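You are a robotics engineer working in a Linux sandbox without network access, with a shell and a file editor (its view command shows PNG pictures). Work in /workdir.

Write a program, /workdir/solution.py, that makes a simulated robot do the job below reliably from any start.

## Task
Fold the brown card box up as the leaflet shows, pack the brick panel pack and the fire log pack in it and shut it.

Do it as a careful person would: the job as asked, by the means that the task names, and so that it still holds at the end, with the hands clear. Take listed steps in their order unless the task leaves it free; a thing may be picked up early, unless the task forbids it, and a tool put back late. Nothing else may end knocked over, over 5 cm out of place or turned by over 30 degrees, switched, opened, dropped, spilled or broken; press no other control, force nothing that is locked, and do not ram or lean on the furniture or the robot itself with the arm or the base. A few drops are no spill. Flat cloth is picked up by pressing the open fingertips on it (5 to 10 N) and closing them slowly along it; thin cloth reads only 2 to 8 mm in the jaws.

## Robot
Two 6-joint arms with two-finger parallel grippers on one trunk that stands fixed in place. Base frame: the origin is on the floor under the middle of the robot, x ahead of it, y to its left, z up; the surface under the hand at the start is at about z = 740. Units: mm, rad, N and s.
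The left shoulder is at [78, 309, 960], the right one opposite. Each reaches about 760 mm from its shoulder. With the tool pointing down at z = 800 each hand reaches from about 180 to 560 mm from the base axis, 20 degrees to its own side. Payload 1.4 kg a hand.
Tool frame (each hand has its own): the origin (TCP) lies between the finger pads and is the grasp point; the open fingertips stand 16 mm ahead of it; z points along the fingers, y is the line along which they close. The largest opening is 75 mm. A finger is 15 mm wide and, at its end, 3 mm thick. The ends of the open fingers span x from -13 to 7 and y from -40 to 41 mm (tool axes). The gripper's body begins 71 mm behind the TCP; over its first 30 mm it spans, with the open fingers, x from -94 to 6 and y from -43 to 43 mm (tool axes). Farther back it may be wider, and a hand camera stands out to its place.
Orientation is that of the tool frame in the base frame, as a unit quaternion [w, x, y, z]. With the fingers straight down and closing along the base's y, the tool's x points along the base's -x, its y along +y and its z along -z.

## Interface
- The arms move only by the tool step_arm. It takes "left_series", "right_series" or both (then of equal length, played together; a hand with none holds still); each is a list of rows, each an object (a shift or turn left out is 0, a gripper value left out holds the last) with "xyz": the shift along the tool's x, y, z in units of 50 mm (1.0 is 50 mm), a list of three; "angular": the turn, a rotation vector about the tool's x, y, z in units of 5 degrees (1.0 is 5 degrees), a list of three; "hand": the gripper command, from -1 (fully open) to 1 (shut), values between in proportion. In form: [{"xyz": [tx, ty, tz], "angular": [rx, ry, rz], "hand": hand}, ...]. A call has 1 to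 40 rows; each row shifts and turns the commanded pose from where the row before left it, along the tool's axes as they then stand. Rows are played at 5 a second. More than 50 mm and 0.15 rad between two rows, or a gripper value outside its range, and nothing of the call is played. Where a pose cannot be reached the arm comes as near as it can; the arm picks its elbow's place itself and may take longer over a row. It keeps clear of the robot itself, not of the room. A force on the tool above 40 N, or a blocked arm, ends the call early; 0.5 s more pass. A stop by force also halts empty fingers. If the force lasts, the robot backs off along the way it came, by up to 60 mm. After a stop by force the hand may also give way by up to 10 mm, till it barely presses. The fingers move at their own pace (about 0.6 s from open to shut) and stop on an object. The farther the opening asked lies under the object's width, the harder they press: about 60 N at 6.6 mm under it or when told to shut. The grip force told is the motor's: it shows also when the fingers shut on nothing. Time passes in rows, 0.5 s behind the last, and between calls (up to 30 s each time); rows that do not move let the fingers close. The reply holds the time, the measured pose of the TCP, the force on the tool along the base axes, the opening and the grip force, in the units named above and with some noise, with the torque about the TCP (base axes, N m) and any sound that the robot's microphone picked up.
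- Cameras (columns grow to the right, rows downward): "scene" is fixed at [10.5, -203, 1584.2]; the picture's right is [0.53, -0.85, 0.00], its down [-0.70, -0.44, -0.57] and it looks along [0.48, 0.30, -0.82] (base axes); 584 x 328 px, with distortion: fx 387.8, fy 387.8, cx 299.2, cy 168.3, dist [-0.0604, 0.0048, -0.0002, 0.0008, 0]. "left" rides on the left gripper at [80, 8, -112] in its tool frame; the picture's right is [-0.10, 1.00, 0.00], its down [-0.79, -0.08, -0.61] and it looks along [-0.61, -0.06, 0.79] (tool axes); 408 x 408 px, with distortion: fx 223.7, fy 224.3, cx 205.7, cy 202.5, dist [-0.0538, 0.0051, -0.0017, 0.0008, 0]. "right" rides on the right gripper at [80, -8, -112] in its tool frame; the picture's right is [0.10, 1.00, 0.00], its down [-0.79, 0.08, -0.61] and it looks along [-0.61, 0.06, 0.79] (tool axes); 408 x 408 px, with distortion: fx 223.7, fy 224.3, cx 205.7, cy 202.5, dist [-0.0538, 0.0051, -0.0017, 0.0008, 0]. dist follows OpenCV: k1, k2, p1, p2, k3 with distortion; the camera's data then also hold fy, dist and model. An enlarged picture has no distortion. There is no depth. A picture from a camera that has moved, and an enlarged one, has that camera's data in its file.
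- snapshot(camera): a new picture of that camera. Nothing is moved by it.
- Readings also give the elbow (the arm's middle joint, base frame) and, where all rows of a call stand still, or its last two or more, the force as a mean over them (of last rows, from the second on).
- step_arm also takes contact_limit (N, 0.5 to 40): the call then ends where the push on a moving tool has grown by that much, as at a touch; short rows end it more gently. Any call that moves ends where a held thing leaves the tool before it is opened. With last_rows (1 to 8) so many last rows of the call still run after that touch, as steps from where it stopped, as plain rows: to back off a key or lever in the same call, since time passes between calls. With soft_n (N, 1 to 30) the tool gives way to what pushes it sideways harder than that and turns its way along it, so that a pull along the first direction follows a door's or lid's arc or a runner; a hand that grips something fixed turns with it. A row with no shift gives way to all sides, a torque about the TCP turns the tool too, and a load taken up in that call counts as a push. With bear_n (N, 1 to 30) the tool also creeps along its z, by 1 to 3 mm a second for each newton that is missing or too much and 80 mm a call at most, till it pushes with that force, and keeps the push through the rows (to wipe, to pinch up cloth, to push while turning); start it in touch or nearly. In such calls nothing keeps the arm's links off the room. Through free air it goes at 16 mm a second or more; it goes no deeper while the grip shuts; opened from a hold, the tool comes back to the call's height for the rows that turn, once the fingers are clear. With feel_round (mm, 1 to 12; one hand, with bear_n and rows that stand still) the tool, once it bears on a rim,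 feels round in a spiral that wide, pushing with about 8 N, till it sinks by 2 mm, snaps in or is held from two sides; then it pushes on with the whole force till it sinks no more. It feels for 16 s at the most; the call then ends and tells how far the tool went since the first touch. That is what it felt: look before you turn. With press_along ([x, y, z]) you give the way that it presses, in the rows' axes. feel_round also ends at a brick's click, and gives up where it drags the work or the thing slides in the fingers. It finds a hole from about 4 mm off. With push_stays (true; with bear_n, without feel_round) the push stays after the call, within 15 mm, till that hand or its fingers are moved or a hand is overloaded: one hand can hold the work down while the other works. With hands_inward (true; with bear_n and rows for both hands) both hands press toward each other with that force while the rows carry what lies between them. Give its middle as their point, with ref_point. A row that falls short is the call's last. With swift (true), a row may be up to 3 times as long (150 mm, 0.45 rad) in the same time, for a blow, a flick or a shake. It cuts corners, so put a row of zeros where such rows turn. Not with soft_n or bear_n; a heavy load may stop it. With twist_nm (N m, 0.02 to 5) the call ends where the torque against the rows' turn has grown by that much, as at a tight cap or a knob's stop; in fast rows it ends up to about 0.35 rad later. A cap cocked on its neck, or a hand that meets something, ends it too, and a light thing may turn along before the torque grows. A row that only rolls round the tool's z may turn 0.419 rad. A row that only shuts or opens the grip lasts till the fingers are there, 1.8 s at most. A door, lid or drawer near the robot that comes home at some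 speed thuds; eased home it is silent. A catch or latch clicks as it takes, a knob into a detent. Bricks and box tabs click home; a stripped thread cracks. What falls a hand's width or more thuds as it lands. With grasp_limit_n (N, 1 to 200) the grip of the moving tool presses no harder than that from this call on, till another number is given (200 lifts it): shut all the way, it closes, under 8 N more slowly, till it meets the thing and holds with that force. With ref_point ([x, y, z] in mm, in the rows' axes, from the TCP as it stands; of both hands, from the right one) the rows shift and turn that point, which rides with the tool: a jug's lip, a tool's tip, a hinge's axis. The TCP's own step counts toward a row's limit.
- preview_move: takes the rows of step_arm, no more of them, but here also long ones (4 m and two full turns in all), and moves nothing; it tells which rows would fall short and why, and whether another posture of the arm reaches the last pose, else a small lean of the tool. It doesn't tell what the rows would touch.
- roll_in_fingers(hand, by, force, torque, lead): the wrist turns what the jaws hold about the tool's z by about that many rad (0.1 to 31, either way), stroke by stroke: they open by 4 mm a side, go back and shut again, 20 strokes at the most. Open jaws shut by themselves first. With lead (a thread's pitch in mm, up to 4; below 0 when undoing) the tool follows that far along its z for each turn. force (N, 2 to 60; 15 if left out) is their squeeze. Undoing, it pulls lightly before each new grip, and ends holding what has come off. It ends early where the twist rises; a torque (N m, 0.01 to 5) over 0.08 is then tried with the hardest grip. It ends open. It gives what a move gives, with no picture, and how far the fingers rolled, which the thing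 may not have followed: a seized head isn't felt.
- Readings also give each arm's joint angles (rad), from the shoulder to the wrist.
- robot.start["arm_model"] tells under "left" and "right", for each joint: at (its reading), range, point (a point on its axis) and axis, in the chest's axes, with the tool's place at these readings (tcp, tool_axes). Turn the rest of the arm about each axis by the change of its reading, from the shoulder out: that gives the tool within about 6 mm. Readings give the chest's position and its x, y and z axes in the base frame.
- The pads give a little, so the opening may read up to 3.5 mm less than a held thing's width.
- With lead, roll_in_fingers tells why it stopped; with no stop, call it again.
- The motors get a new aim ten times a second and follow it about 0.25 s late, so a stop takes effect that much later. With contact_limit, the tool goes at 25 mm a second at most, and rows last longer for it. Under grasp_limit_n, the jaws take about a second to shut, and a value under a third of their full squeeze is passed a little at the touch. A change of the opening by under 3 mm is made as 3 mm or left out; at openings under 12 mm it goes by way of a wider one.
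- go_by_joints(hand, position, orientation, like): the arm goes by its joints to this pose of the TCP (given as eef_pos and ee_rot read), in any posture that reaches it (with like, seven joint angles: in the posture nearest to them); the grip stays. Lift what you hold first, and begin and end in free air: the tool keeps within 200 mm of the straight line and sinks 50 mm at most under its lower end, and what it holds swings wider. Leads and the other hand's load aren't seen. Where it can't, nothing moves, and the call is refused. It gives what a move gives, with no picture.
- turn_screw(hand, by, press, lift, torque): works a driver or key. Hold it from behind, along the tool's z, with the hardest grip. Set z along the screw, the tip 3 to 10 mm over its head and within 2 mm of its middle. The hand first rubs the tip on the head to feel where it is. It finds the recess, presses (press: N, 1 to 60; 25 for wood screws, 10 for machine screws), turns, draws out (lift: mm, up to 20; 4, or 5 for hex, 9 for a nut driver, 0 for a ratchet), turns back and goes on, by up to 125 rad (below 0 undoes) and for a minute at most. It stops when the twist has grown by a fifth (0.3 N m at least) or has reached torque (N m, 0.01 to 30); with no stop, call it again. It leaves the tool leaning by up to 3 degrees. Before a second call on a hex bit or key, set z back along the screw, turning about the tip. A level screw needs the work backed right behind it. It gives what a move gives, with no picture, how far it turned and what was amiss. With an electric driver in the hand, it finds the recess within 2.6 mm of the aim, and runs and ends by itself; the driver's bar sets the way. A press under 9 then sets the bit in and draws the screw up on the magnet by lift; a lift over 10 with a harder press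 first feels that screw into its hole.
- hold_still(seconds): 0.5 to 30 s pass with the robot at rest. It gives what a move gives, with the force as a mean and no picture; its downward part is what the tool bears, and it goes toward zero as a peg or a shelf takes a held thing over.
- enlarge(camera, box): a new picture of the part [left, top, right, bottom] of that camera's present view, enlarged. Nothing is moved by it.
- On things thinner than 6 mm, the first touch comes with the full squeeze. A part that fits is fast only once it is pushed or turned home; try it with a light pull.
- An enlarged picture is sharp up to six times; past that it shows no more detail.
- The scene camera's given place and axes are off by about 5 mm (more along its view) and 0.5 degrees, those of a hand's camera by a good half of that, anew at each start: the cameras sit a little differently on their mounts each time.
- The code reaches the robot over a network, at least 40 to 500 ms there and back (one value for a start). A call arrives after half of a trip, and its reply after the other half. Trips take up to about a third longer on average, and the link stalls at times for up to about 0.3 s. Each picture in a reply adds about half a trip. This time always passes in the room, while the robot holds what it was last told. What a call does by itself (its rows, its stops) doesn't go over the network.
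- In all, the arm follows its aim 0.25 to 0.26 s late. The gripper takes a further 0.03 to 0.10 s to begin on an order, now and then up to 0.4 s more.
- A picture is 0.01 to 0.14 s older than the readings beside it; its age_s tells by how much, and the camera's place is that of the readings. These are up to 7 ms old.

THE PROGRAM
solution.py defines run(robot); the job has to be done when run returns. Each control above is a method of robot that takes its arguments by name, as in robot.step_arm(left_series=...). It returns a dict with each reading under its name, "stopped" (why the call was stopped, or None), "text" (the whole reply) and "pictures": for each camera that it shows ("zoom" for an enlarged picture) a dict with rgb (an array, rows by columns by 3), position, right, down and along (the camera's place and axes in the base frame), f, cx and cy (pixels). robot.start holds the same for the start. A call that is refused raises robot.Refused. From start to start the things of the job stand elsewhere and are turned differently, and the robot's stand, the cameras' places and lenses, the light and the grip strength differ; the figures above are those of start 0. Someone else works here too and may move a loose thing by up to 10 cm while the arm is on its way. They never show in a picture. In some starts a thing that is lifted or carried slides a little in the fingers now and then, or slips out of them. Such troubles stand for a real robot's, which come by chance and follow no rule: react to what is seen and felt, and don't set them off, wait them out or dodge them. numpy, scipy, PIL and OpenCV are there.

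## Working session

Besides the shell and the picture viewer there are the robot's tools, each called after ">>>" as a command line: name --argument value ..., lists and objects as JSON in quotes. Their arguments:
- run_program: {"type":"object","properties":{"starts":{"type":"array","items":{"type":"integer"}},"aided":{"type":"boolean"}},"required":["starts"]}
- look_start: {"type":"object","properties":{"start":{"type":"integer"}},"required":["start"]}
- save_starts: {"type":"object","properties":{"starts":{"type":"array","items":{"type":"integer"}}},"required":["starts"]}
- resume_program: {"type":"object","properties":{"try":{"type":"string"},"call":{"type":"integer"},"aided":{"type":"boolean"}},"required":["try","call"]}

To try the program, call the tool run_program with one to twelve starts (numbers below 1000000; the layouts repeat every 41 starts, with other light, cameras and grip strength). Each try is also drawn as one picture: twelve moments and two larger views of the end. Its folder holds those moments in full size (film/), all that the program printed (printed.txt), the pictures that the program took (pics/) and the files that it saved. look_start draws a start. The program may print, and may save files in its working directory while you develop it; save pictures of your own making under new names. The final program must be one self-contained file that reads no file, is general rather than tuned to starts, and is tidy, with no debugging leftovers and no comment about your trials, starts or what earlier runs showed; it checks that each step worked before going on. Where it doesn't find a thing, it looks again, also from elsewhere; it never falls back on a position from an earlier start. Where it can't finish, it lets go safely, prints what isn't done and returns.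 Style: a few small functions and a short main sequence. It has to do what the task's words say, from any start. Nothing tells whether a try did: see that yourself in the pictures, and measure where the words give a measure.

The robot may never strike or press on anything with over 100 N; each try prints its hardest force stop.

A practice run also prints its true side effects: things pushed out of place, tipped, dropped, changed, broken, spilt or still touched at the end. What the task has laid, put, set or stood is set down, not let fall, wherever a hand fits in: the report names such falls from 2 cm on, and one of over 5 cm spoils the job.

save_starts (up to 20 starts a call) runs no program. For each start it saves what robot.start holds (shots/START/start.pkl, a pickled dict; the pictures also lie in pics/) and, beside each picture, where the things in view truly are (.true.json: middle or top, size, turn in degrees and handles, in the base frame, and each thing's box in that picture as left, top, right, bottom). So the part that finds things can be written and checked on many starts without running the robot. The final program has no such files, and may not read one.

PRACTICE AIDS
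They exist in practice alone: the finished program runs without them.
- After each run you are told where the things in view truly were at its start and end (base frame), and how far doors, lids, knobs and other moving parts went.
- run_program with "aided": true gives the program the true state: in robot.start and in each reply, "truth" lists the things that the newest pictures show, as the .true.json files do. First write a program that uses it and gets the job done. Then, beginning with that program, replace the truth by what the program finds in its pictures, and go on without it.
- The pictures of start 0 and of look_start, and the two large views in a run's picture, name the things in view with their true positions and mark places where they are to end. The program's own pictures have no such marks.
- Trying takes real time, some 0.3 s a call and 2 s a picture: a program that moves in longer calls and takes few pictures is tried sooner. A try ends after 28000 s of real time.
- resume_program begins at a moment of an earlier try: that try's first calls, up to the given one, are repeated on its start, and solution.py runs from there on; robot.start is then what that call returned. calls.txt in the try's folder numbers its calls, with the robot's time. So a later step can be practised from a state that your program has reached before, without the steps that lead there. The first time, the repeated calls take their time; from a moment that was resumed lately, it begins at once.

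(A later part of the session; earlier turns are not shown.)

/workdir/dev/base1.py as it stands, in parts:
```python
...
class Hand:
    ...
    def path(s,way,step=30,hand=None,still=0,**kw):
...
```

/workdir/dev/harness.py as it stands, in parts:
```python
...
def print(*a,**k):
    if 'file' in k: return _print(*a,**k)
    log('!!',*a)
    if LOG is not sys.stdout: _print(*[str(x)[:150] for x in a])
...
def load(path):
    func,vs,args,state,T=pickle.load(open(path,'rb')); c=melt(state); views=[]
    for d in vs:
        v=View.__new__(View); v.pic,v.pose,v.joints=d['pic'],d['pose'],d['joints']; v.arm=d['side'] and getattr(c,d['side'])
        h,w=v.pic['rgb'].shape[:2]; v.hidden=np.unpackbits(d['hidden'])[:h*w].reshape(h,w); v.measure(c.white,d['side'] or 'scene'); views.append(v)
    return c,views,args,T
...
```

View /tmp/inbox_103.png

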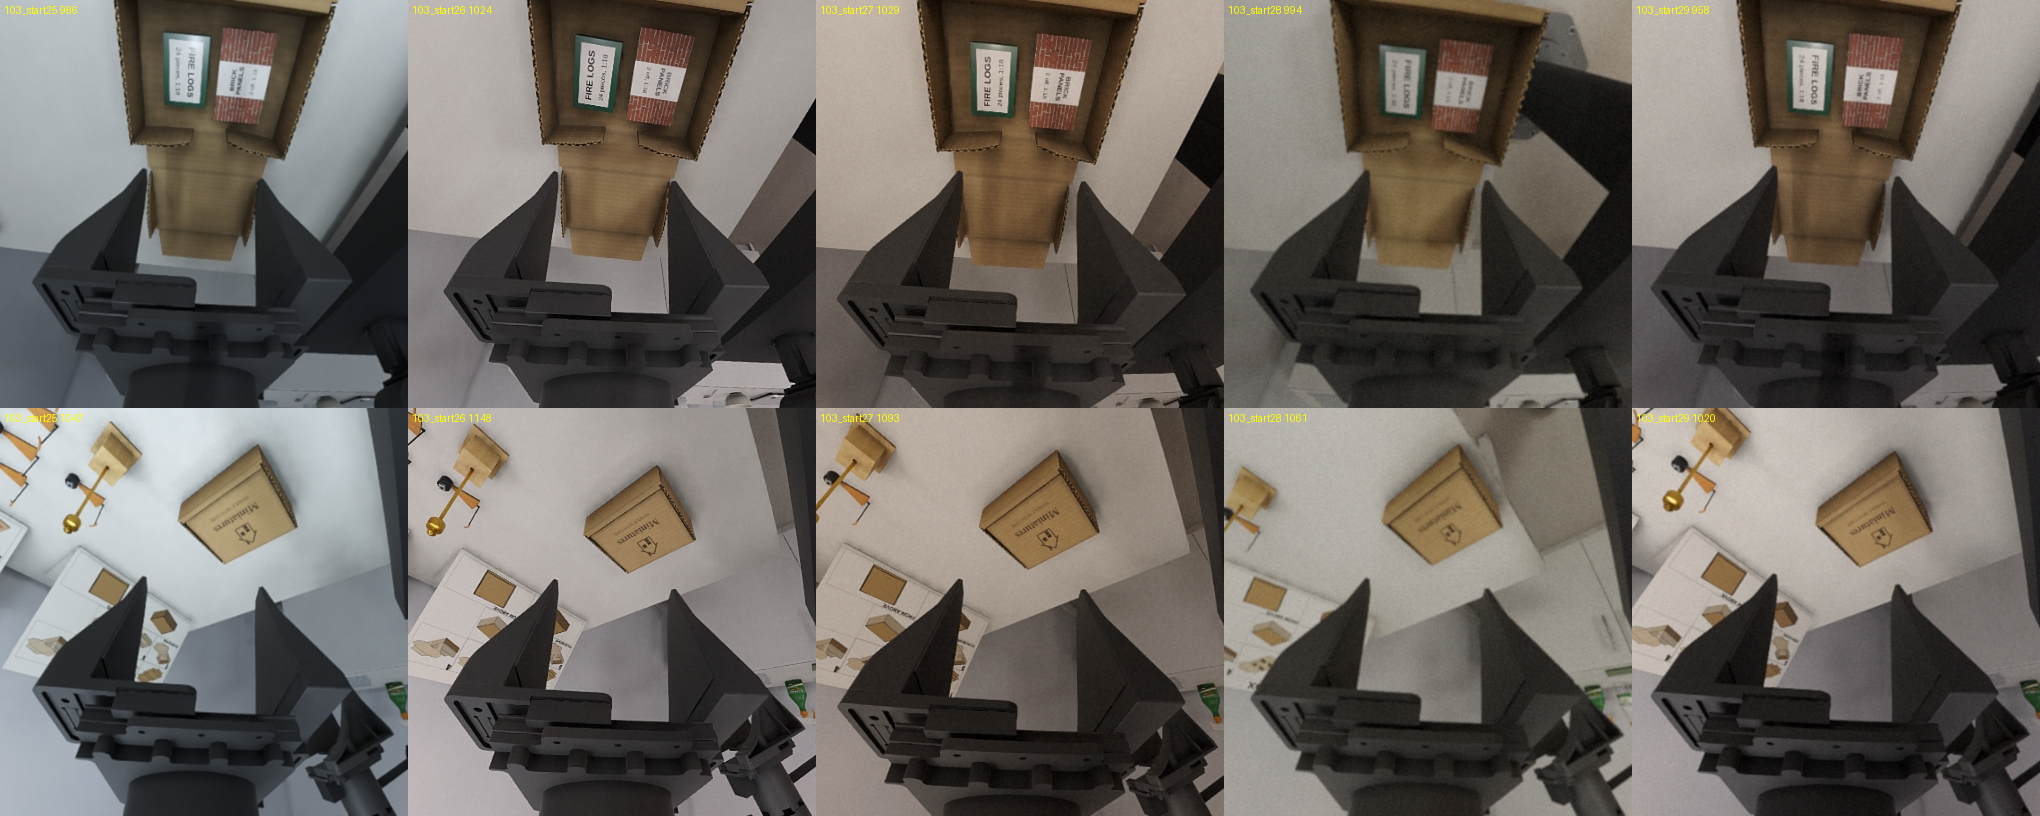

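View /workdir/runs/103_start25/film.png

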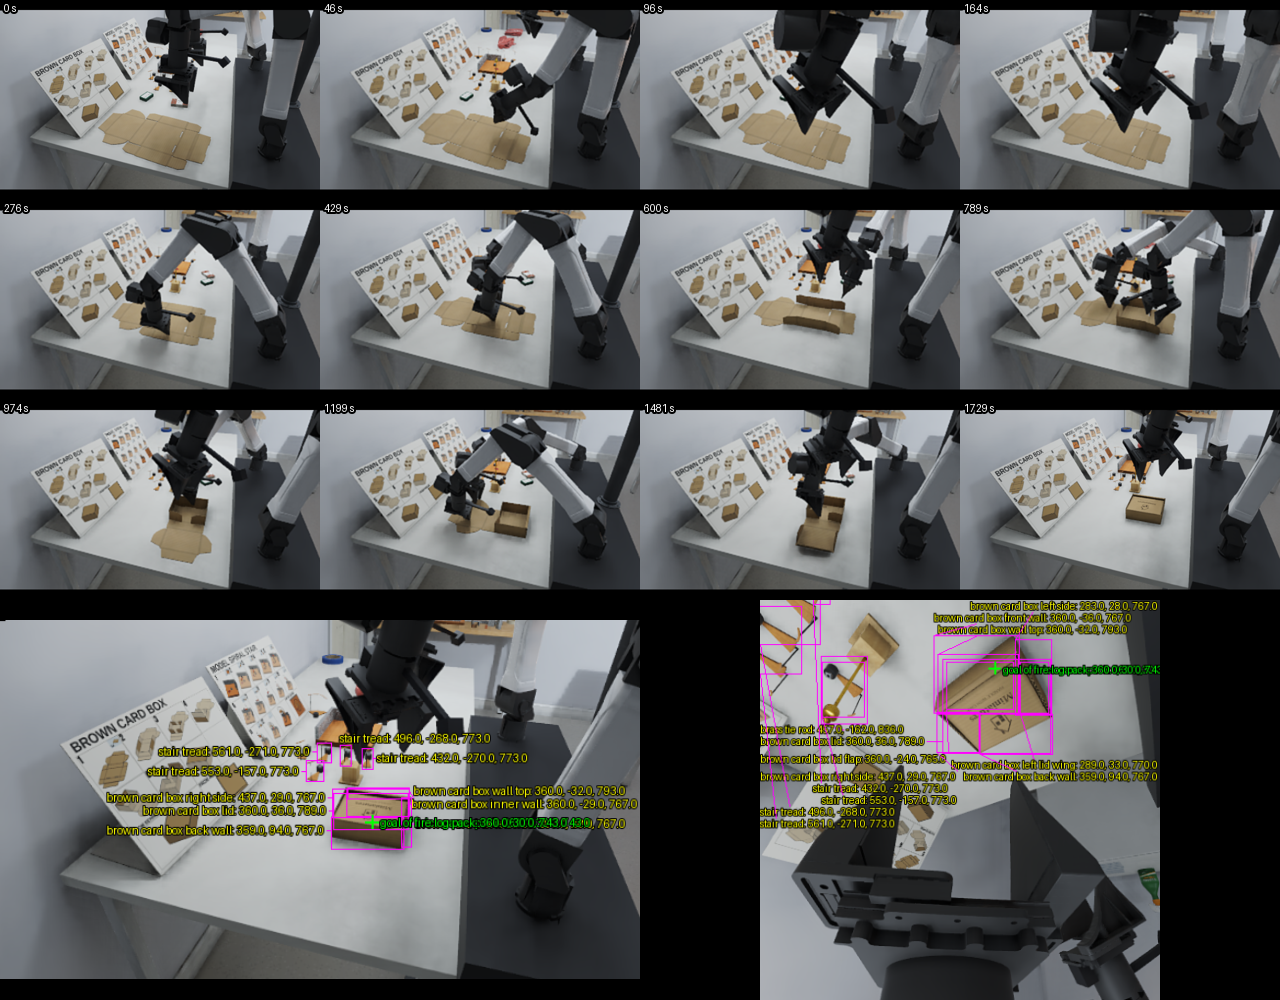

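```bash
cd /workdir; sed -n 425,440p runs/103_start25/calls.txt; cat > /tmp/rod.py <<'PY'
import glob,os,json,numpy as np,cv2
d='runs/103_start25'
t={int(l.split()[0]):float(l.split()[1]) for l in open(d+'/calls.txt') if l[0].isdigit()}
ps=sorted((int(os.path.basename(p).split('_')[0]),p) for p in glob.glob(d+'/pics/*right.png'))
print(json.load(open(ps[3][1][:-3]+'json')).keys())
for n,p in ps:
    j=json.load(open(p[:-3]+'json'))
    im=cv2.imread(p).astype(float); b,g,r=cv2.split(im)
    m=((r-b)>0.62*r)&(r>110)&(g>0.68*r)
    m[:, 150:]=0
    k,lab,st,c=cv2.connectedComponentsWithStats(cv2.morphologyEx(m.astype(np.uint8),cv2.MORPH_OPEN,np.ones((6,6))))
    if k>1 and abs(j['position'][1]+150)<120 and j['position'][2]>1080:
        i=1+st[1:,4].argmax()
        print(n,t.get(n),np.round(j['position']),np.round(c[i],1),st[i,4])
PY
python3 /tmp/rod.py
```

```text
425 733.5 s step_arm
426 739.9 s step_arm
427 748.5 s hold_still
428 751.6 s step_arm
429 753.0 s step_arm
430 754.4 s step_arm
431 755.2 s step_arm
432 756.7 s step_arm
433 757.5 s step_arm
434 758.3 s go_by_joints
435 759.9 s step_arm
436 761.4 s step_arm
437 763.6 s step_arm
438 764.4 s go_by_joints
439 767.6 s step_arm
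440 768.8 s step_arm
dict_keys(['position', 'right', 'down', 'along', 'f', 'cx', 'cy', 'fy', 'dist', 'model', 'age_s'])
6 7.6 [ 230. -262. 1115.] [12.9 11.4] 305
```

>>> run_program --starts '[30,31,32,33,34,35]' --aided false

```text
start 30: the program ran to its end; ended at 1796 s after 977 calls; force stops 0; side effects: none; picture: runs/104_start30/film.png
truly, at the start (base frame, mm): brown card box middle [330.0, 86.0, 741.0], turned -62.0 degrees; brick panel pack middle [415.0, -96.0, 748.0], turned 58.0 degrees; brown card box inside top [332.0, 87.0, 743.0], turned -62.0 degrees; fire log pack middle [528.0, -45.0, 748.0], turned 167.0 degrees; brown card box left side middle [282.0, 176.0, 741.0], turned to -0.0 degrees (shut 90.0, open 0.0); brown card box left back ear middle [361.0, 218.0, 741.0], turned to 0.0 degrees (shut 90.0, open 0.0); brown card box back wall middle [410.0, 128.0, 741.0], turned to -0.0 degrees (shut 90.0, open 0.0); brown card box left front ear middle [203.0, 133.0, 741.0], turned to -0.0 degrees (shut 90.0, open 0.0); brown card box front wall middle [251.0, 43.0, 741.0], turned to -0.0 degrees (shut 90.0, open 0.0); brown card box right front ear middle [299.0, -47.0, 741.0], turned to -0.0 degrees (shut 90.0, open 0.0); brown card box wall top middle [226.0, 30.0, 741.0], turned to -0.0 degrees (shut 90.0, open 0.0); brown card box right side middle [379.0, -4.0, 741.0], turned to -0.0 degrees (shut 90.0, open 0.0); brown card box inner wall middle [201.0, 16.0, 741.0], turned to -0.0 degrees (shut 90.0, open 0.0); brown card box left lid wing middle [444.0, 249.0, 741.0], turned to 0.0 degrees (shut 90.0, open 0.0); brown card box lid middle [484.0, 168.0, 741.0], turned to -0.0 degrees (shut 90.0, open 0.0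); brown card box right back ear middle [457.0, 38.0, 741.0], turned to 0.0 degrees (shut 90.0, open 0.0)
truly, at the end (base frame, mm): brass tie rod middle [455.0, -259.0, 836.0], turned 90.0 degrees; brown card box wall top middle [363.0, -83.0, 792.0], turned to 91.2 degrees (shut 90.0, open 0.0); brown card box front wall middle [363.0, -86.0, 767.0], turned to 89.4 degrees (shut 90.0, open 0.0); brown card box inner wall middle [363.0, -79.0, 767.0], turned to 88.0 degrees (shut 90.0, open 0.0); brown card box lid flap middle [363.0, -74.0, 767.0], turned to 85.2 degrees (shut 90.0, open 0.0); brown card box lid middle [364.0, -15.0, 790.0], turned to 94.5 degrees (shut 90.0, open 0.0); brown card box left lid wing middle [294.0, -17.0, 771.0], turned to 96.4 degrees (shut 90.0, open 0.0); brown card box left side middle [287.0, -21.0, 767.0], turned to 89.8 degrees (shut 90.0, open 0.0); brown card box back wall middle [364.0, 44.0, 767.0], turned to 87.7 degrees (shut 90.0, open 0.0); brown card box right side middle [440.0, -22.0, 767.0], turned to 89.7 degrees (shut 90.0, open 0.0); stair tread middle [432.0, -370.0, 773.0], turned 96.0 degrees; stair tread middle [553.0, -257.0, 773.0], turned 84.0 degrees; stair tread middle [496.0, -368.0, 773.0], turned 95.0 degrees; stair tread middle [561.0, -371.0, 773.0], turned 90.0 degrees
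truly, parts that move: brown card box left side turns from 90 (shut) to 0 (open) degrees: -0 at the start, -0 to 144 on the way, 89.8 at the end; brown card box left back ear turns from 90 (shut) to 0 (open) degrees: 0 at the start, -21.6 to 157 on the way, 89.5 at the end; brown card box back wall turns from 90 (shut) to 0 (open) degrees: -0 at the start, -1.3 to 90.6 on the way, 87.7 at the end; brown card box left front ear turns from 90 (shut) to 0 (open) degrees: -0 at the start, -21.7 to 150.1 on the way, 89.6 at the end; brown card box front wall turns from 90 (shut) to 0 (open) degrees: -0 at the start, -0.1 to 90.6 on the way, 89.4 at the end; brown card box right front ear turns from 90 (shut) to 0 (open) degrees: -0 at the start, -24.2 to 150.1 on the way, 89.6 at the end; brown card box wall top turns from 90 (shut) to 0 (open) degrees: -0 at the start, -0 to 98.6 on the way, 91.2 at the end; brown card box right side turns from 90 (shut) to 0 (open) degrees: -0 at the start, -0 to 144.9 on the way, 89.7 at the end
The box is folded, packed and shut.

start 31: the program ran to its end; ended at 2081 s after 938 calls; force stops 0; side effects: none; picture: runs/104_start31/film.png
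truly, at the start (base frame, mm): brown card box middle [376.0, 142.0, 741.0], turned -104.0 degrees; brick panel pack middle [402.0, -62.0, 748.0], turned -125.0 degrees; brown card box inside top [378.0, 142.0, 743.0], turned -104.0 degrees; fire log pack middle [734.0, -63.0, 748.0], turned -114.0 degrees; brown card box left front ear middle [313.0, 263.0, 741.0], turned to -0.0 degrees (shut 90.0, open 0.0); brown card box front wall middle [289.0, 163.0, 741.0], turned to -0.0 degrees (shut 90.0, open 0.0); brown card box left side middle [400.0, 242.0, 741.0], turned to -0.0 degrees (shut 90.0, open 0.0); brown card box wall top middle [261.0, 170.0, 741.0], turned to -0.0 degrees (shut 90.0, open 0.0); brown card box inner wall middle [233.0, 177.0, 741.0], turned to -0.0 degrees (shut 90.0, open 0.0); brown card box left back ear middle [487.0, 220.0, 741.0], turned to 0.0 degrees (shut 90.0, open 0.0); brown card box back wall middle [463.0, 121.0, 741.0], turned to -0.0 degrees (shut 90.0, open 0.0); brown card box right front ear middle [265.0, 64.0, 741.0], turned to -0.0 degrees (shut 90.0, open 0.0); brown card box right side middle [352.0, 43.0, 741.0], turned to -0.0 degrees (shut 90.0, open 0.0); stair tread middle [534.0, -642.0, 773.0], turned -94.0 degrees; stair tread middle [533.0, -320.0, 773.0], turned 96.0 degrees; brown card box right back ear middle [439.0, 22.0, 741.0], turned to 0.0 degrees (shut 90.0, open 0.0)
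truly, at the end (base frame, mm): brown card box wall top middle [372.0, -34.0, 793.0], turned to 89.6 degrees (shut 90.0, open 0.0); brown card box front wall middle [372.0, -37.0, 767.0], turned to 89.4 degrees (shut 90.0, open 0.0); brown card box inner wall middle [372.0, -30.0, 767.0], turned to 89.6 degrees (shut 90.0, open 0.0); brown card box lid flap middle [372.0, -25.0, 765.0], turned to 84.3 degrees (shut 90.0, open 0.0); brown card box lid middle [371.0, 34.0, 789.0], turned to 95.4 degrees (shut 90.0, open 0.0); brown card box left lid wing middle [301.0, 32.0, 770.0], turned to 94.9 degrees (shut 90.0, open 0.0); brown card box left side middle [295.0, 27.0, 767.0], turned to 89.8 degrees (shut 90.0, open 0.0); brass tie rod middle [555.0, -208.0, 836.0], turned 90.0 degrees; brown card box back wall middle [371.0, 92.0, 767.0], turned to 87.8 degrees (shut 90.0, open 0.0); brown card box right side middle [448.0, 28.0, 767.0], turned to 89.8 degrees (shut 90.0, open 0.0); stair tread middle [533.0, -320.0, 773.0], turned 96.0 degrees
truly, parts that move: brown card box left front ear turns from 90 (shut) to 0 (open) degrees: -0 at the start, -26 to 149.6 on the way, 89.6 at the end; brown card box front wall turns from 90 (shut) to 0 (open) degrees: -0 at the start, -0.1 to 90.6 on the way, 89.4 at the end; brown card box left side turns from 90 (shut) to 0 (open) degrees: -0 at the start, -0 to 145.5 on the way, 89.8 at the end; brown card box wall top turns from 90 (shut) to 0 (open) degrees: -0 at the start, -0 to 98.5 on the way, 89.6 at the end; brown card box inner wall turns from 90 (shut) to 0 (open) degrees: -0 at the start, -0 to 104.7 on the way, 89.6 at the end; brown card box left back ear turns from 90 (shut) to 0 (open) degrees: 0 at the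 start, -25.9 to 157.3 on the way, 89.7 at the end; brown card box back wall turns from 90 (shut) to 0 (open) degrees: -0 at the start, -1.3 to 90.7 on the way, 87.8 at the end; brown card box right front ear turns from 90 (shut) to 0 (open) degrees: -0 at the start, -22.9 to 150.1 on the way, 89.6 at the end
The box is folded, packed and shut.

start 32: the program ran to its end; ended at 1556 s after 812 calls; force stops 0; side effects: none; picture: runs/104_start32/film.png
truly, at the start (base frame, mm): brown card box middle [334.0, 190.0, 741.0], turned -128.0 degrees; brick panel pack middle [539.0, -66.0, 748.0], turned 9.0 degrees; brown card box inside top [335.0, 189.0, 743.0], turned -128.0 degrees; fire log pack middle [657.0, -12.0, 748.0], turned 56.0 degrees; brown card box right side middle [271.0, 110.0, 741.0], turned to -0.0 degrees (shut 90.0, open 0.0); brown card box front wall middle [264.0, 246.0, 741.0], turned to -0.0 degrees (shut 90.0, open 0.0); brown card box right front ear middle [200.0, 166.0, 741.0], turned to -0.0 degrees (shut 90.0, open 0.0); brown card box wall top middle [241.0, 264.0, 741.0], turned to -0.0 degrees (shut 90.0, open 0.0); brown card box inner wall middle [218.0, 281.0, 741.0], turned to -0.0 degrees (shut 90.0, open 0.0); brown card box back wall middle [405.0, 134.0, 741.0], turned to -0.0 degrees (shut 90.0, open 0.0); brown card box right back ear middle [341.0, 55.0, 741.0], turned to 0.0 degrees (shut 90.0, open 0.0); brown card box left side middle [397.0, 270.0, 741.0], turned to -0.0 degrees (shut 90.0, open 0.0); brown card box left front ear middle [327.0, 326.0, 741.0], turned to -0.0 degrees (shut 90.0, open 0.0); brown card box left back ear middle [467.0, 215.0, 741.0], turned to 0.0 degrees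 (shut 90.0, open 0.0); brown card box lid middle [471.0, 82.0, 741.0], turned to -0.0 degrees (shut 90.0, open 0.0); brown card box right lid wing middle [417.0, 9.0, 741.0], turned to 0.0 degrees (shut 90.0, open 0.0)
truly, at the end (base frame, mm): brown card box middle [311.0, 96.0, 742.0], turned -90.0 degrees; brick panel pack middle [305.0, -367.0, 748.0], turned -34.0 degrees; brown card box inside top [312.0, 96.0, 743.0], turned -90.0 degrees; fire log pack middle [335.0, -273.0, 748.0], turned 19.0 degrees; brass tie rod middle [505.0, -158.0, 836.0], turned 90.0 degrees; brown card box left side middle [311.0, 173.0, 767.0], turned to 89.3 degrees (shut 90.0, open 0.0); brown card box wall top middle [249.0, 96.0, 792.0], turned to 91.0 degrees (shut 90.0, open 0.0); brown card box left back ear middle [370.0, 144.0, 767.0], turned to 94.0 degrees (shut 90.0, open 0.0); brown card box right side middle [310.0, 19.0, 767.0], turned to 89.3 degrees (shut 90.0, open 0.0); brown card box inner wall middle [253.0, 96.0, 767.0], turned to 88.2 degrees (shut 90.0, open 0.0); brown card box front wall middle [246.0, 96.0, 767.0], turned to 89.4 degrees (shut 90.0, open 0.0); brown card box right back ear middle [368.0, 47.0, 767.0], turned to 95.6 degrees (shut 90.0, open 0.0); brown card box left lid wing middle [488.0, 166.0, 760.0], turned to 92.9 degrees (shut 90.0, open 0.0); brown card box back wall middle [400.0, 95.0, 742.0], turned to -0.0 degrees (shut 90.0, open 0.0); brown card box right lid wing middle [487.0, 24.0, 760.0], turned to 93.3 degrees (shut 90.0, open 0.0); brown card box lid middle [485.0, 95.0, 741.0], turned to 0.0 degrees (shut 90.0, open 0.0)
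truly, parts that move: brown card box right side turns from 90 (shut) to 0 (open) degrees: -0 at the start, -0 to 142.8 on the way, 89.3 at the end; brown card box front wall turns from 90 (shut) to 0 (open) degrees: -0 at the start, -0 to 90.7 on the way, 89.4 at the end; brown card box right front ear turns from 90 (shut) to 0 (open) degrees: -0 at the start, -18.4 to 149.9 on the way, 89.6 at the end; brown card box wall top turns from 90 (shut) to 0 (open) degrees: -0 at the start, -0 to 98.6 on the way, 91 at the end; brown card box inner wall turns from 90 (shut) to 0 (open) degrees: -0 at the start, -0 to 101.1 on the way, 88.2 at the end; brown card box back wall turns from 90 (shut) to 0 (open) degrees: -0 at the start, -1 to 1.2 on the way, -0 at the end; brown card box right back ear turns from 90 (shut) to 0 (open) degrees: 0 at the start, -18.3 to 159.9 on the way, 95.6 at the end; brown card box left side turns from 90 (shut) to 0 (open) degrees: -0 at the start, -0 to 146 on the way, 89.3 at the end
a move was stopped: out of reach
a move was stopped: out of reach
a move was stopped: out of reach
a move was stopped: out of reach
a move was stopped: out of reach
a move was stopped: out of reach
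a move was stopped: out of reach
Not done: folding the box, packing, shutting the lid (the box could not be moved to its place).

start 33: the program ran to its end; ended at 1753 s after 976 calls; force stops 0; side effects: none; picture: runs/104_start33/film.png
truly, at the start (base frame, mm): brown card box middle [506.0, 90.0, 741.0], turned -62.0 degrees; brick panel pack middle [434.0, -159.0, 748.0], turned -131.0 degrees; brown card box inside top [507.0, 91.0, 743.0], turned -62.0 degrees; fire log pack middle [703.0, -201.0, 748.0], turned 49.0 degrees; brass tie rod middle [555.0, -309.0, 836.0], turned 90.0 degrees; brown card box inner wall middle [376.0, 21.0, 741.0], turned to -0.0 degrees (shut 90.0, open 0.0); brown card box right front ear middle [474.0, -42.0, 741.0], turned to -0.0 degrees (shut 90.0, open 0.0); brown card box wall top middle [401.0, 34.0, 741.0], turned to -0.0 degrees (shut 90.0, open 0.0); brown card box front wall middle [426.0, 48.0, 741.0], turned to -0.0 degrees (shut 90.0, open 0.0); brown card box left side middle [458.0, 180.0, 741.0], turned to -0.0 degrees (shut 90.0, open 0.0); brown card box left front ear middle [378.0, 138.0, 741.0], turned to -0.0 degrees (shut 90.0, open 0.0); brown card box left back ear middle [537.0, 222.0, 741.0], turned to 0.0 degrees (shut 90.0, open 0.0); brown card box right side middle [554.0, 0.0, 741.0], turned to -0.0 degrees (shut 90.0, open 0.0)
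truly, at the end (base frame, mm): brown card box inside top [387.0, -78.0, 743.0], turned 1.0 degrees; brown card box wall top middle [388.0, -141.0, 793.0], turned to 89.4 degrees (shut 90.0, open 0.0); brown card box lid middle [387.0, -73.0, 789.0], turned to 95.5 degrees (shut 90.0, open 0.0); brown card box front wall middle [388.0, -144.0, 767.0], turned to 89.4 degrees (shut 90.0, open 0.0); brown card box inner wall middle [388.0, -137.0, 767.0], turned to 89.8 degrees (shut 90.0, open 0.0); brown card box lid flap middle [388.0, -132.0, 765.0], turned to 84.2 degrees (shut 90.0, open 0.0); brown card box left lid wing middle [316.0, -75.0, 770.0], turned to 92.8 degrees (shut 90.0, open 0.0); brown card box left side middle [311.0, -81.0, 767.0], turned to 89.8 degrees (shut 90.0, open 0.0); brass tie rod middle [555.0, -309.0, 836.0], turned 90.0 degrees; brown card box right side middle [464.0, -79.0, 767.0], turned to 89.9 degrees (shut 90.0, open 0.0); brown card box back wall middle [387.0, -14.0, 767.0], turned to 87.7 degrees (shut 90.0, open 0.0)
truly, parts that move: brown card box inner wall turns from 90 (shut) to 0 (open) degrees: -0 at the start, -0.7 to 109 on the way, 89.8 at the end; brown card box right front ear turns from 90 (shut) to 0 (open) degrees: -0 at the start, -19.5 to 150 on the way, 89.6 at the end; brown card box wall top turns from 90 (shut) to 0 (open) degrees: -0 at the start, -0 to 98.5 on the way, 89.4 at the end; brown card box front wall turns from 90 (shut) to 0 (open) degrees: -0 at the start, -0 to 90.5 on the way, 89.4 at the end; brown card box left side turns from 90 (shut) to 0 (open) degrees: -0 at the start, -0 to 143.2 on the way, 89.8 at the end; brown card box left front ear turns from 90 (shut) to 0 (open) degrees: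 -0 at the start, -19.5 to 150.5 on the way, 89.6 at the end; brown card box left back ear turns from 90 (shut) to 0 (open) degrees: 0 at the start, -19.4 to 160.4 on the way, 89.6 at the end; brown card box right side turns from 90 (shut) to 0 (open) degrees: -0 at the start, -0 to 143.2 on the way, 89.9 at the end
The box is folded, packed and shut.

start 34: the program ran to its end; ended at 1634 s after 920 calls; force stops 0; side effects: none; picture: runs/104_start34/film.png
truly, at the start (base frame, mm): brown card box middle [381.0, 136.0, 741.0], turned -64.0 degrees; brick panel pack middle [614.0, -49.0, 748.0], turned -119.0 degrees; brown card box inside top [382.0, 137.0, 743.0], turned -64.0 degrees; fire log pack middle [675.0, 58.0, 748.0], turned -119.0 degrees; brown card box left side middle [336.0, 228.0, 741.0], turned to -0.0 degrees (shut 90.0, open 0.0); brown card box left front ear middle [255.0, 188.0, 741.0], turned to -0.0 degrees (shut 90.0, open 0.0); brown card box left back ear middle [416.0, 267.0, 741.0], turned to 0.0 degrees (shut 90.0, open 0.0); brown card box front wall middle [300.0, 97.0, 741.0], turned to -0.0 degrees (shut 90.0, open 0.0); brown card box back wall middle [461.0, 176.0, 741.0], turned to -0.0 degrees (shut 90.0, open 0.0); brown card box wall top middle [274.0, 84.0, 741.0], turned to -0.0 degrees (shut 90.0, open 0.0); brown card box inner wall middle [249.0, 72.0, 741.0], turned to -0.0 degrees (shut 90.0, open 0.0); brown card box right side middle [426.0, 45.0, 741.0], turned to -0.0 degrees (shut 90.0, open 0.0); brown card box left lid wing middle [500.0, 296.0, 741.0], turned to 0.0 degrees (shut 90.0, open 0.0); brown card box lid middle [537.0, 213.0, 741.0], turned to -0.0 degrees (shut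 90.0, open 0.0); brown card box right front ear middle [345.0, 5.0, 741.0], turned to -0.0 degrees (shut 90.0, open 0.0); brown card box right back ear middle [506.0, 84.0, 741.0], turned to 0.0 degrees (shut 90.0, open 0.0)
truly, at the end (base frame, mm): brown card box wall top middle [383.0, -29.0, 793.0], turned to 90.5 degrees (shut 90.0, open 0.0); brown card box front wall middle [383.0, -32.0, 767.0], turned to 89.4 degrees (shut 90.0, open 0.0); brown card box inner wall middle [383.0, -25.0, 767.0], turned to 88.7 degrees (shut 90.0, open 0.0); brown card box lid flap middle [383.0, -20.0, 765.0], turned to 84.5 degrees (shut 90.0, open 0.0); brass tie rod middle [555.0, -209.0, 836.0], turned 90.0 degrees; brown card box lid middle [382.0, 39.0, 789.0], turned to 95.2 degrees (shut 90.0, open 0.0); brown card box left lid wing middle [310.0, 36.0, 771.0], turned to 91.9 degrees (shut 90.0, open 0.0); brown card box left side middle [305.0, 30.0, 767.0], turned to 89.7 degrees (shut 90.0, open 0.0); brown card box back wall middle [380.0, 97.0, 767.0], turned to 87.7 degrees (shut 90.0, open 0.0); brown card box right side middle [459.0, 34.0, 767.0], turned to 89.7 degrees (shut 90.0, open 0.0); stair tread middle [532.0, -320.0, 773.0], turned 96.0 degrees
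truly, parts that move: brown card box left side turns from 90 (shut) to 0 (open) degrees: -0 at the start, -0 to 144.3 on the way, 89.7 at the end; brown card box left front ear turns from 90 (shut) to 0 (open) degrees: -0 at the start, -22.6 to 149.9 on the way, 89.6 at the end; brown card box left back ear turns from 90 (shut) to 0 (open) degrees: 0 at the start, -22.5 to 161.1 on the way, 89.6 at the end; brown card box front wall turns from 90 (shut) to 0 (open) degrees: -0 at the start, -0 to 90.7 on the way, 89.4 at the end; brown card box back wall turns from 90 (shut) to 0 (open) degrees: -0 at the start, -1.9 to 90.8 on the way, 87.7 at the end; brown card box wall top turns from 90 (shut) to 0 (open) degrees: -0 at the start, -0 to 98.5 on the way, 90.5 at the end; brown card box inner wall turns from 90 (shut) to 0 (open) degrees: -0 at the start, -0 to 106.5 on the way, 88.7 at the end; brown card box right side turns from 90 (shut) to 0 (open) degrees: -0 at the start, -0 to 142.7 on the way, 89.7 at the end
The box is folded, packed and shut.

start 35: the program ran to its end; ended at 253 s after 164 calls; force stops 0; side effects: order panels on the floor; order panels was dropped, not set down; picture: runs/104_start35/film.png
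truly, at the start (base frame, mm): brown card box middle [476.0, -106.0, 741.0], turned -173.0 degrees; brick panel pack middle [663.0, -1.0, 748.0], turned 65.0 degrees; brown card box inside top [476.0, -107.0, 743.0], turned -173.0 degrees; fire log pack middle [614.0, 99.0, 748.0], turned -166.0 degrees; brown card box inner wall middle [459.0, 40.0, 741.0], turned to -0.0 degrees (shut 90.0, open 0.0); leaflet middle [556.0, 333.0, 873.0], turned 9.0 degrees; brown card box wall top middle [462.0, 12.0, 741.0], turned to -0.0 degrees (shut 90.0, open 0.0); brown card box right front ear middle [364.0, -28.0, 741.0], turned to -0.0 degrees (shut 90.0, open 0.0); brown card box front wall middle [465.0, -17.0, 741.0], turned to -0.0 degrees (shut 90.0, open 0.0); brown card box right lid wing middle [407.0, -292.0, 741.0], turned to 0.0 degrees (shut 90.0, open 0.0); brown card box left front ear middle [567.0, -4.0, 741.0], turned to -0.0 degrees (shut 90.0, open 0.0); brown card box right side middle [375.0, -118.0, 741.0], turned to -0.0 degrees (shut 90.0, open 0.0); brown card box lid flap middle [506.0, -358.0, 741.0], turned to -0.0 degrees (shut 90.0, open 0.0); brown card box right back ear middle [385.0, -206.0, 741.0], turned to 0.0 degrees (shut 90.0, open 0.0); brown card box lid middle [497.0, -279.0, 741.0], turned to -0.0 degrees (shut 90.0, open 0.0); brown card box left side middle [577.0, -94.0, 741.0], turned to -0.0 degrees (shut 90.0, open 0.0)
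truly, at the end (base frame, mm): brown card box middle [476.0, -106.0, 741.0], turned -173.0 degrees; brick panel pack middle [525.0, -603.0, 8.0], turned -13.0 degrees; brown card box inside top [476.0, -107.0, 743.0], turned -173.0 degrees; fire log pack middle [614.0, 99.0, 748.0], turned -166.0 degrees; brown card box right lid wing middle [407.0, -292.0, 741.0], turned to 0.0 degrees (shut 90.0, open 0.0); brown card box right back ear middle [385.0, -206.0, 741.0], turned to 0.0 degrees (shut 90.0, open 0.0); brown card box lid flap middle [506.0, -358.0, 741.0], turned to -0.0 degrees (shut 90.0, open 0.0); brown card box lid middle [497.0, -279.0, 741.0], turned to -0.0 degrees (shut 90.0, open 0.0); leaflet middle [556.0, 333.0, 873.0], turned 9.0 degrees; brown card box back wall middle [487.0, -195.0, 741.0], turned to -0.0 degrees (shut 90.0, open 0.0); brown card box right side middle [375.0, -118.0, 741.0], turned to -0.0 degrees (shut 90.0, open 0.0); brown card box left lid wing middle [587.0, -271.0, 741.0], turned to 0.0 degrees (shut 90.0, open 0.0); brown card box inner wall middle [459.0, 40.0, 741.0], turned to -0.0 degrees (shut 90.0, open 0.0); brown card box wall top middle [462.0, 12.0, 741.0], turned to -0.0 degrees (shut 90.0, open 0.0); brown card box right front ear middle [364.0, -28.0, 741.0], turned to -0.0 degrees (shut 90.0, open 0.0); brown card box left back ear middle [588.0, -182.0, 741.0], turned to 0.0 degrees (shut 90.0, open 0.0)
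truly, parts that move: brown card box inner wall turns from 90 (shut) to 0 (open) degrees: -0 at the start, -0 to -0 on the way, -0 at the end; brown card box wall top turns from 90 (shut) to 0 (open) degrees: -0 at the start, -0 to -0 on the way, -0 at the end; brown card box right front ear turns from 90 (shut) to 0 (open) degrees: -0 at the start, -0 to -0 on the way, -0 at the end; brown card box front wall turns from 90 (shut) to 0 (open) degrees: -0 at the start, -0 to -0 on the way, -0 at the end; brown card box right lid wing turns from 90 (shut) to 0 (open) degrees: 0 at the start, 0 to 0 on the way, 0 at the end; brown card box left front ear turns from 90 (shut) to 0 (open) degrees: -0 at the start, -0 to -0 on the way, -0 at the end; brown card box right side turns from 90 (shut) to 0 (open) degrees: -0 at the start, -0 to -0 on the way, -0 at the end; brown card box lid flap turns from 90 (shut) to 0 (open) degrees: -0 at the start, -0 to -0 on the way, -0 at the end
Not done: setting out, folding the box, packing, shutting the lid (the brick panel pack is not to be seen).
```

View /workdir/runs/104_start35/film.png

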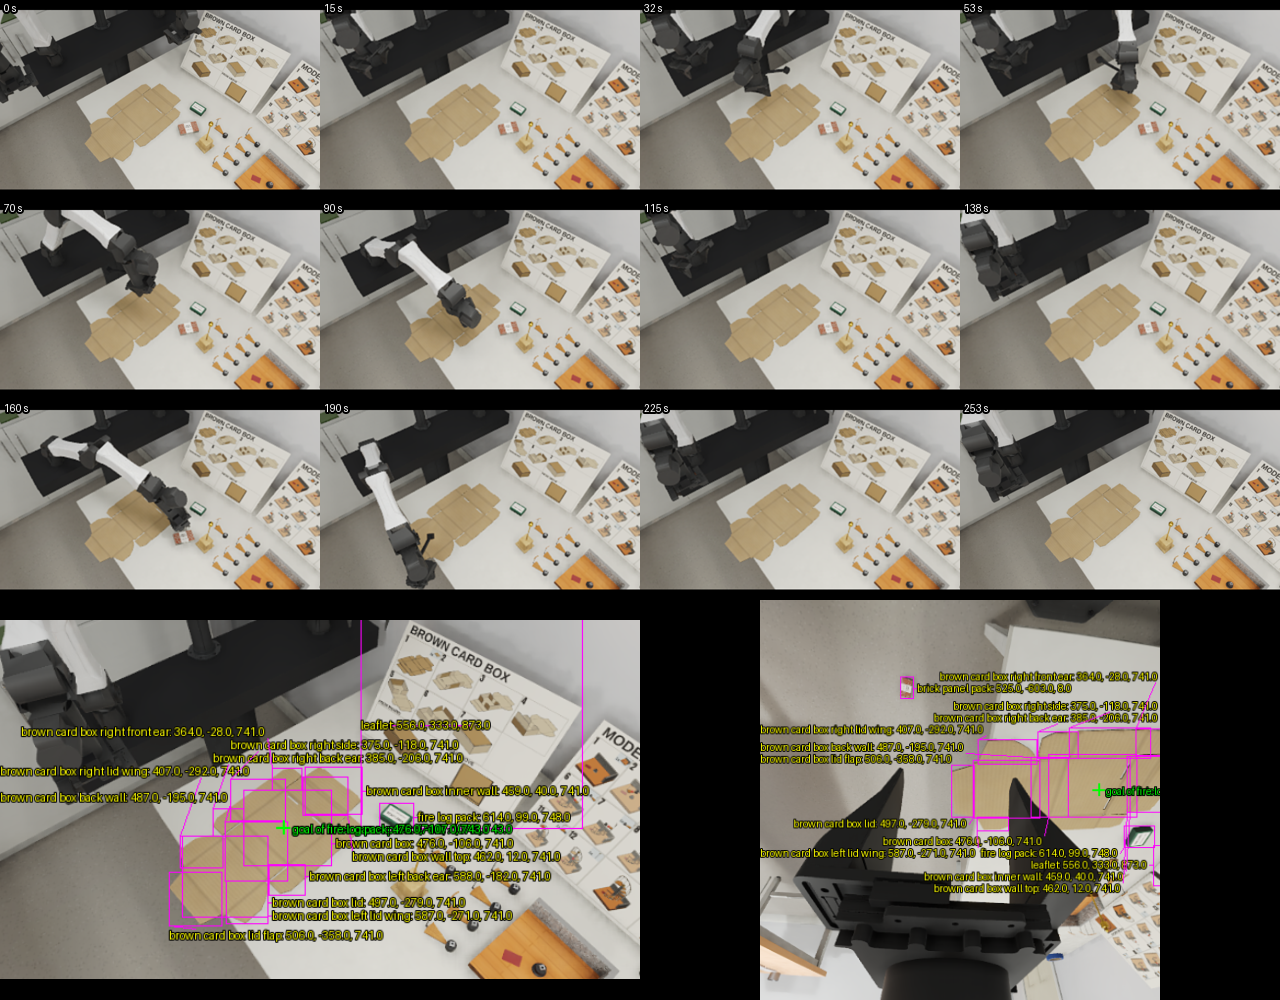

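```bash
cd /workdir; cp -r src /tmp/src_104; cp solution.py /tmp/solution_104.py; ls shots; ls runs/104_start35/pics | grep png | tr '\n' ' '; cat dev/harness.py; cat dry.sh drys.sh
```

```text
0
1
10
11
12
13
14
15
16
17
18
19
2
3
4
5
6
7
8
9
000_left.png 000_right.png 000_scene.png 005_left.png 006_right.png 007_scene.png 014_left.png 022_left.png 031_left.png 039_left.png 048_left.png 056_right.png 064_right.png 073_right.png 078_right.png 082_right.png 088_right.png 094_left.png 098_right.png 101_right.png 105_right.png 108_right.png 113_left.png 114_right.png 115_scene.png 119_left.png 120_right.png 131_right.png 133_right.png 142_right.png 154_right.png 158_right.png 162_right.png 165_right.png 168_right.png 173_left.png 174_right.png 175_scene.png 178_right.png 181_right.png 185_right.png 188_right.png import pickle, os, sys, time, copy
np.set_printoptions(suppress=True, precision=1, linewidth=220)
LOG=open('log.txt','w') if '/runs/' in os.getcwd() else sys.stdout
def log(*a): print(*a,file=LOG,flush=True)
_print=print
def print(*a,**k):
    if 'file' in k: return _print(*a,**k)
    log('!!',*a)
    if LOG is not sys.stdout: _print(*[str(x)[:150] for x in a])
LONG={'front wall':'front','wall top':'top','inner wall':'inner','back wall':'back','lid flap':'tuck','left lid wing':'left wing','right lid wing':'right wing'}
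def short(n): return ''.join(w[0] for w in n.split()).upper() if ' ' in n else n
def true_state(T):
    b=T.get('brown card box'); ang={LONG.get(n[15:],n[15:]):t['now'] for n,t in T.items() if n.startswith('brown card box ') and 'now' in t}
    return b and vec(*b['centre'][:2],(b['yaw']+90+180)%360-180),ang,{n:vec(*T[n]['centre'][:2],T[n]['yaw']) for n in PACKS if n in T}
def tru(T):
    p,ang,_=true_state(T)
    if p is None: return ''
    t=T['brown card box']['tilt']
    return f"box({p[0]:.0f},{p[1]:.0f};{p[2]:.0f}{' tilt%s'%t if t else ''}) "+' '.join(f'{short(n)}={a:.0f}' for n,a in sorted(ang.items()) if abs(a)>0.6)
class Spy:
    def __init__(s,robot): s._r=robot; s.start=robot.start; s.Refused=robot.Refused; s.n=0; s.cell=None; s.T={}; s.take(robot.start); s.calls=open('moves.txt','w') if LOG is not sys.stdout else None
    def take(s,r): s.T.update({t['name']:t for t in r.get('truth') or []})
    def __getattr__(s,name):
        def f(**kw):
            r=getattr(s._r,name)(**kw); s.n+=1; c=s.cell; s.take(r)
            ex=' | '.join(l for l in r['text'].split('\n') if not l.startswith(('left_','right_','chest','time','left joints','right joints','taken')))
            if name not in('snapshot','enlarge') and c is not None and s.calls:
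                c.last=r; fr=sys._getframe(1); names=[]
                while fr: names.append(fr.f_code.co_name); fr=fr.f_back
                names=[n for n in names[:-4] if n not in('experiment','play','run','g','follow','move','fold','fold_up')]
                o=f"#{s.n} {r['time']:.0f}s {'<'.join(names[:3])}"
                for a in c.arms:
                    if a.side+'_series' in kw:
                        p,R=a.pose(); o+=f" {a.side[0].upper()}{c.local(p)} e{(p-a.meant()[0])@c.turn} w{r[a.side+'_gripper_width']}"
                o=re.sub(r' +',' ',o).replace('[ ','[').replace(' ]',']')
                _print(o,tru(s.T),*[f"{n[0]}{s.T[n]['centre']}{s.T[n]['yaw']:.0f}/{s.T[n]['tilt']}" for n in PACKS if n in s.T and set(names)&{'park','pack'}],ex,file=s.calls,flush=True)
                if (ex or r['stopped']) and 'left the tool' not in ex: log(' ',o,ex[:200])
            return r
        return f
def freeze(c):
    d={k:v for k,v in c.__dict__.items() if k not in('robot','left','right','arms','last','sessions')}
    return d,[{k:v for k,v in a.__dict__.items() if k!='cell'} for a in c.arms]
def checkpoint(c,name):
    if FAKE(c): return
    pickle.dump((c.robot.n,freeze(c),{k:v for k,v in c.last.items() if k!='pictures'},c.robot.T),open(f'ck_{name}.pkl','wb')); log(f'== checkpoint {name} call {c.robot.n}',f"{c.last['time']:.0f}s")
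def melt(state):
    d,arms=state; c=Cell.__new__(Cell); c.__dict__.update(copy.deepcopy(d)); c.sessions=[]; c.arms=[]
    for a in arms: A=Arm.__new__(Arm); A.__dict__.update(a); A.cell=c; c.arms.append(A)
    c.left,c.right=c.arms=tuple(c.arms); c.__dict__.setdefault('near',200)
    if 'lengthwise' in d and 'places' not in d: choose_places(c)
    return c
def thaw(robot,path):
    n,state,last,T=pickle.load(open(path,'rb')); c=melt(state); c.robot=robot; c.last=last
    if robot is not None: robot.n=n; robot.T={**T,**robot.T}
    return c
FAKE=lambda c:'Fake' in type(c.robot._r).__name__
def note(c,s): log(' >',s,f"#{c.robot.n}",tru(c.robot.T))
def run(robot):
    spy=Spy(robot); c=thaw(spy,CK) if CK else Cell(spy); spy.cell=c
    try: experiment(c)
    except Exception:
        import traceback; log(traceback.format_exc()[-(120 if 'Failed: ' in traceback.format_exc()[-120:] else 700):])
        if not FAKE(c): note(c,'end'); let_go(c)
# ---- vision records
NREC=[0]
def record(c,func,views,args):
    NREC[0]+=1; vs=[dict(side=v.arm and v.arm.side,joints=v.joints,pose=v.pose,hidden=np.packbits(v.hidden),pic=v.pic) for v in views]
    pickle.dump((func,vs,args,freeze(c),c.robot.T),open(f'v{NREC[0]:03d}_{func}.pkl','wb')); return f'v{NREC[0]}'
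def load(path):
    func,vs,args,state,T=pickle.load(open(path,'rb')); c=melt(state); views=[]
    for d in vs:
        v=View.__new__(View); v.pic,v.pose,v.joints=d['pic'],d['pose'],d['joints']; v.arm=d['side'] and getattr(c,d['side'])
        h,w=v.pic['rgb'].shape[:2]; v.hidden=np.unpackbits(d['hidden'])[:h*w].reshape(h,w); v.measure(c.white,d['side'] or 'scene'); views.append(v)
    return c,views,args,T
REAL={n:globals()[n] for n in('locate_box','locate_pack','table_end','map_obstacles','solve_calibration','fit_flat')}
def box_error(c,T,names):
    p,ang,_=true_state(T)
    if p is None: return f'{c.place} '+' '.join(f'{short(n)}={c.angles[n]:.0f}' for n in names)
    return f"d{np.r_[-c.local(vec(*p[:2],TABLE))[:2],c.heading-p[2]]} "+' '.join(f'{short(n)}={c.angles[n]:.0f}/{ang.get(n,-99):.0f}' for n in names)
def rod(c): return vec(*c.robot.T['brass tie rod']['centre'][:2])
def locate_box(c,views,names=(),**kw):
    if FAKE(c):
        if not getattr(c,'found',0): c.place=true_state(c.robot.T)[0]; c.found=1
        return 1
    tag=record(c,'box',views,(list(names),kw)); r=REAL['locate_box'](c,views,names,**kw); log('   box',tag,f'{r:.2f}',box_error(c,c.robot.T,names))
    if 'box' in AID: c.place,ang,_=true_state(c.robot.T); c.angles.update(ang); return 1
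    return r
SHARES=[]; _share=Chart.share
Chart.share=lambda s,f:(SHARES.append(_share(s,f)),SHARES[-1])[1]
def locate_pack(c,views,name,centre,reach):
    SHARES.clear()
    t=true_state(c.robot.T)[2].get(name)
    if FAKE(c): c.packs.setdefault(name,t); return True
    tag=record(c,'pack',views,(name,centre,reach)); r=REAL['locate_pack'](c,views,name,centre,reach); p=c.packs.get(name)
    log('   pack',tag,name[:4],r,f'{max(SHARES):.2f}',p if t is None or not r else f'{t} d{np.r_[p[:2]-t[:2],(p[2]-t[2]+90)%180-90]}')
    if 'pack' in AID and t is not None: c.packs[name]=t; return np.abs(t[:2]-centre[:2]).max()<=reach
    return r
def table_end(view,P):
    c=view.arm.cell
    if FAKE(c): return vec(max(190,rod(c)[0]-330),rod(c)[1]+531)
    tag=record(c,'edge',[view],()); r=REAL['table_end'](view,P); log('   edge',tag,r); return r
def fake_obstacles(r):
    P=[block(np.arange(-25,26,5),np.arange(-25,26,5),range(5,45,10)),block((-8,0,8),(-8,0,8),range(5,190,10))]
    for x,y in ((-23,-111),(41,-109),(105,-112),(98,2),(70,-271),(-22,-433)): P.append(block(np.arange(-16,17,8)+x,np.arange(-36,37,8)+y,range(5,70,10)))
    P.append(block(np.arange(-35,130,10),np.arange(-370,-170,10),(5,15)))
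    return np.vstack(P)+vec(*r,TABLE)
def map_obstacles(c,views):
    if FAKE(c): return fake_obstacles(rod(c))
    tag=record(c,'map',views,()); r=REAL['map_obstacles'](c,views); log('   map',tag,len(r),'brass tie rod' in c.robot.T and rod(c))
    if 'map' in AID: c.edge=rod(c)[1]+531; c.middle=float(np.clip(c.edge-260,0,75)); return fake_obstacles(rod(c))
    return r
def fit_flat(c,view): return 1 if FAKE(c) else REAL['fit_flat'](c,view)
def solve_calibration(c,sessions):
    if FAKE(c): return 0
    global PLACE_SPREAD
    if 'box' in AID: PLACE_SPREAD=(0.3,0.3,0.3)
    tag=record(c,'calib',[v for v,_ in sessions[-1][1]],[(p,[(v.arm.side,v.joints,f) for v,f in l]) for p,l in sessions])
    r=REAL['solve_calibration'](c,sessions); log('   calib',tag,len(sessions[-1][1]),f'{r:.2f}',box_error(c,c.robot.T,())); return r
COUNT=[0]
def staged(f):
    def g(c,*a):
        COUNT[0]+=1
        if COUNT[0]<=getattr(c,'done',0): return
        if COUNT[0]>STOP: raise SystemError('stop')
        f(c,*a); c.done=COUNT[0]; checkpoint(c,COUNT[0])
    return g
def noted(f):
    def g(c,*a,**k):
        try: return f(c,*a,**k)
        finally: note(getattr(c,'cell',c),f.__name__+' '+' '.join(getattr(x,'side',x) for x in a if isinstance(x,(str,Arm))))
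    return g
for n in('set_out','fold','pack'): globals()[n]=staged(globals()[n])
for n in('lift','fold_side','fold_wing','fold_tuck','fold_ear','lift_front','roll_front','lock_front','level_front','press_ear','raise_lid','shut_lid','drag','shift','slide_pack','put_in','calibrate','survey'): globals()[n]=noted(globals()[n])
TRIES=[0]
_look=look
def look(c,names=()):
    _look(c,names)
    if isinstance(names,dict) and not all(c.angles[n]>=a for n,a in names.items()):
        TRIES[0]+=1
        if TRIES[0]>int(os.environ.get('RETRY',RETRY)): raise SystemError('retry')
def experiment(c):
    try:
        set_out(c); fold_up(c); fill(c); shut(c); note(c,'DONE')
    except SystemError: log('stopped')
#!/bin/bash
cd /workdir; export OMP_NUM_THREADS=1 OPENBLAS_NUM_THREADS=1; cat solution.py dev/fake.py > /tmp/dry_$$.py; python3 /tmp/dry_$$.py | sed -E 's/\[ +/[/g; s/ +/ /g; s/ \]/]/g'; rm /tmp/dry_$$.py
#!/bin/bash
cd /workdir; printf '%s\n' "$@" | xargs -P2 -I{} sh -c 'S={} ./dry.sh > /tmp/dry_{}.txt'
for s in "$@"; do echo "-- $s"; grep '^ >\|^!!\|^Failed\|Error' /tmp/dry_$s.txt | sed -E "s/'left-[a-z]* back ear': [6-9],? ?//; s/'[a-z]*-J6': [89],? ?//g; s/'left-tuck': 0, 'left-right wing': 7//" | grep -v '[^E] {}$' | awk '!s[$0]++' | cut -c1-200 | head -12; done
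```

>>> save_starts --starts '[25,32,35]'

```text
shots/25: start.pkl, pics/000_scene.true.json, pics/000_right.true.json, pics/000_left.true.json
shots/32: start.pkl, pics/000_scene.true.json, pics/000_right.true.json, pics/000_left.true.json
shots/35: start.pkl, pics/000_scene.true.json, pics/000_right.true.json, pics/000_left.true.json
```

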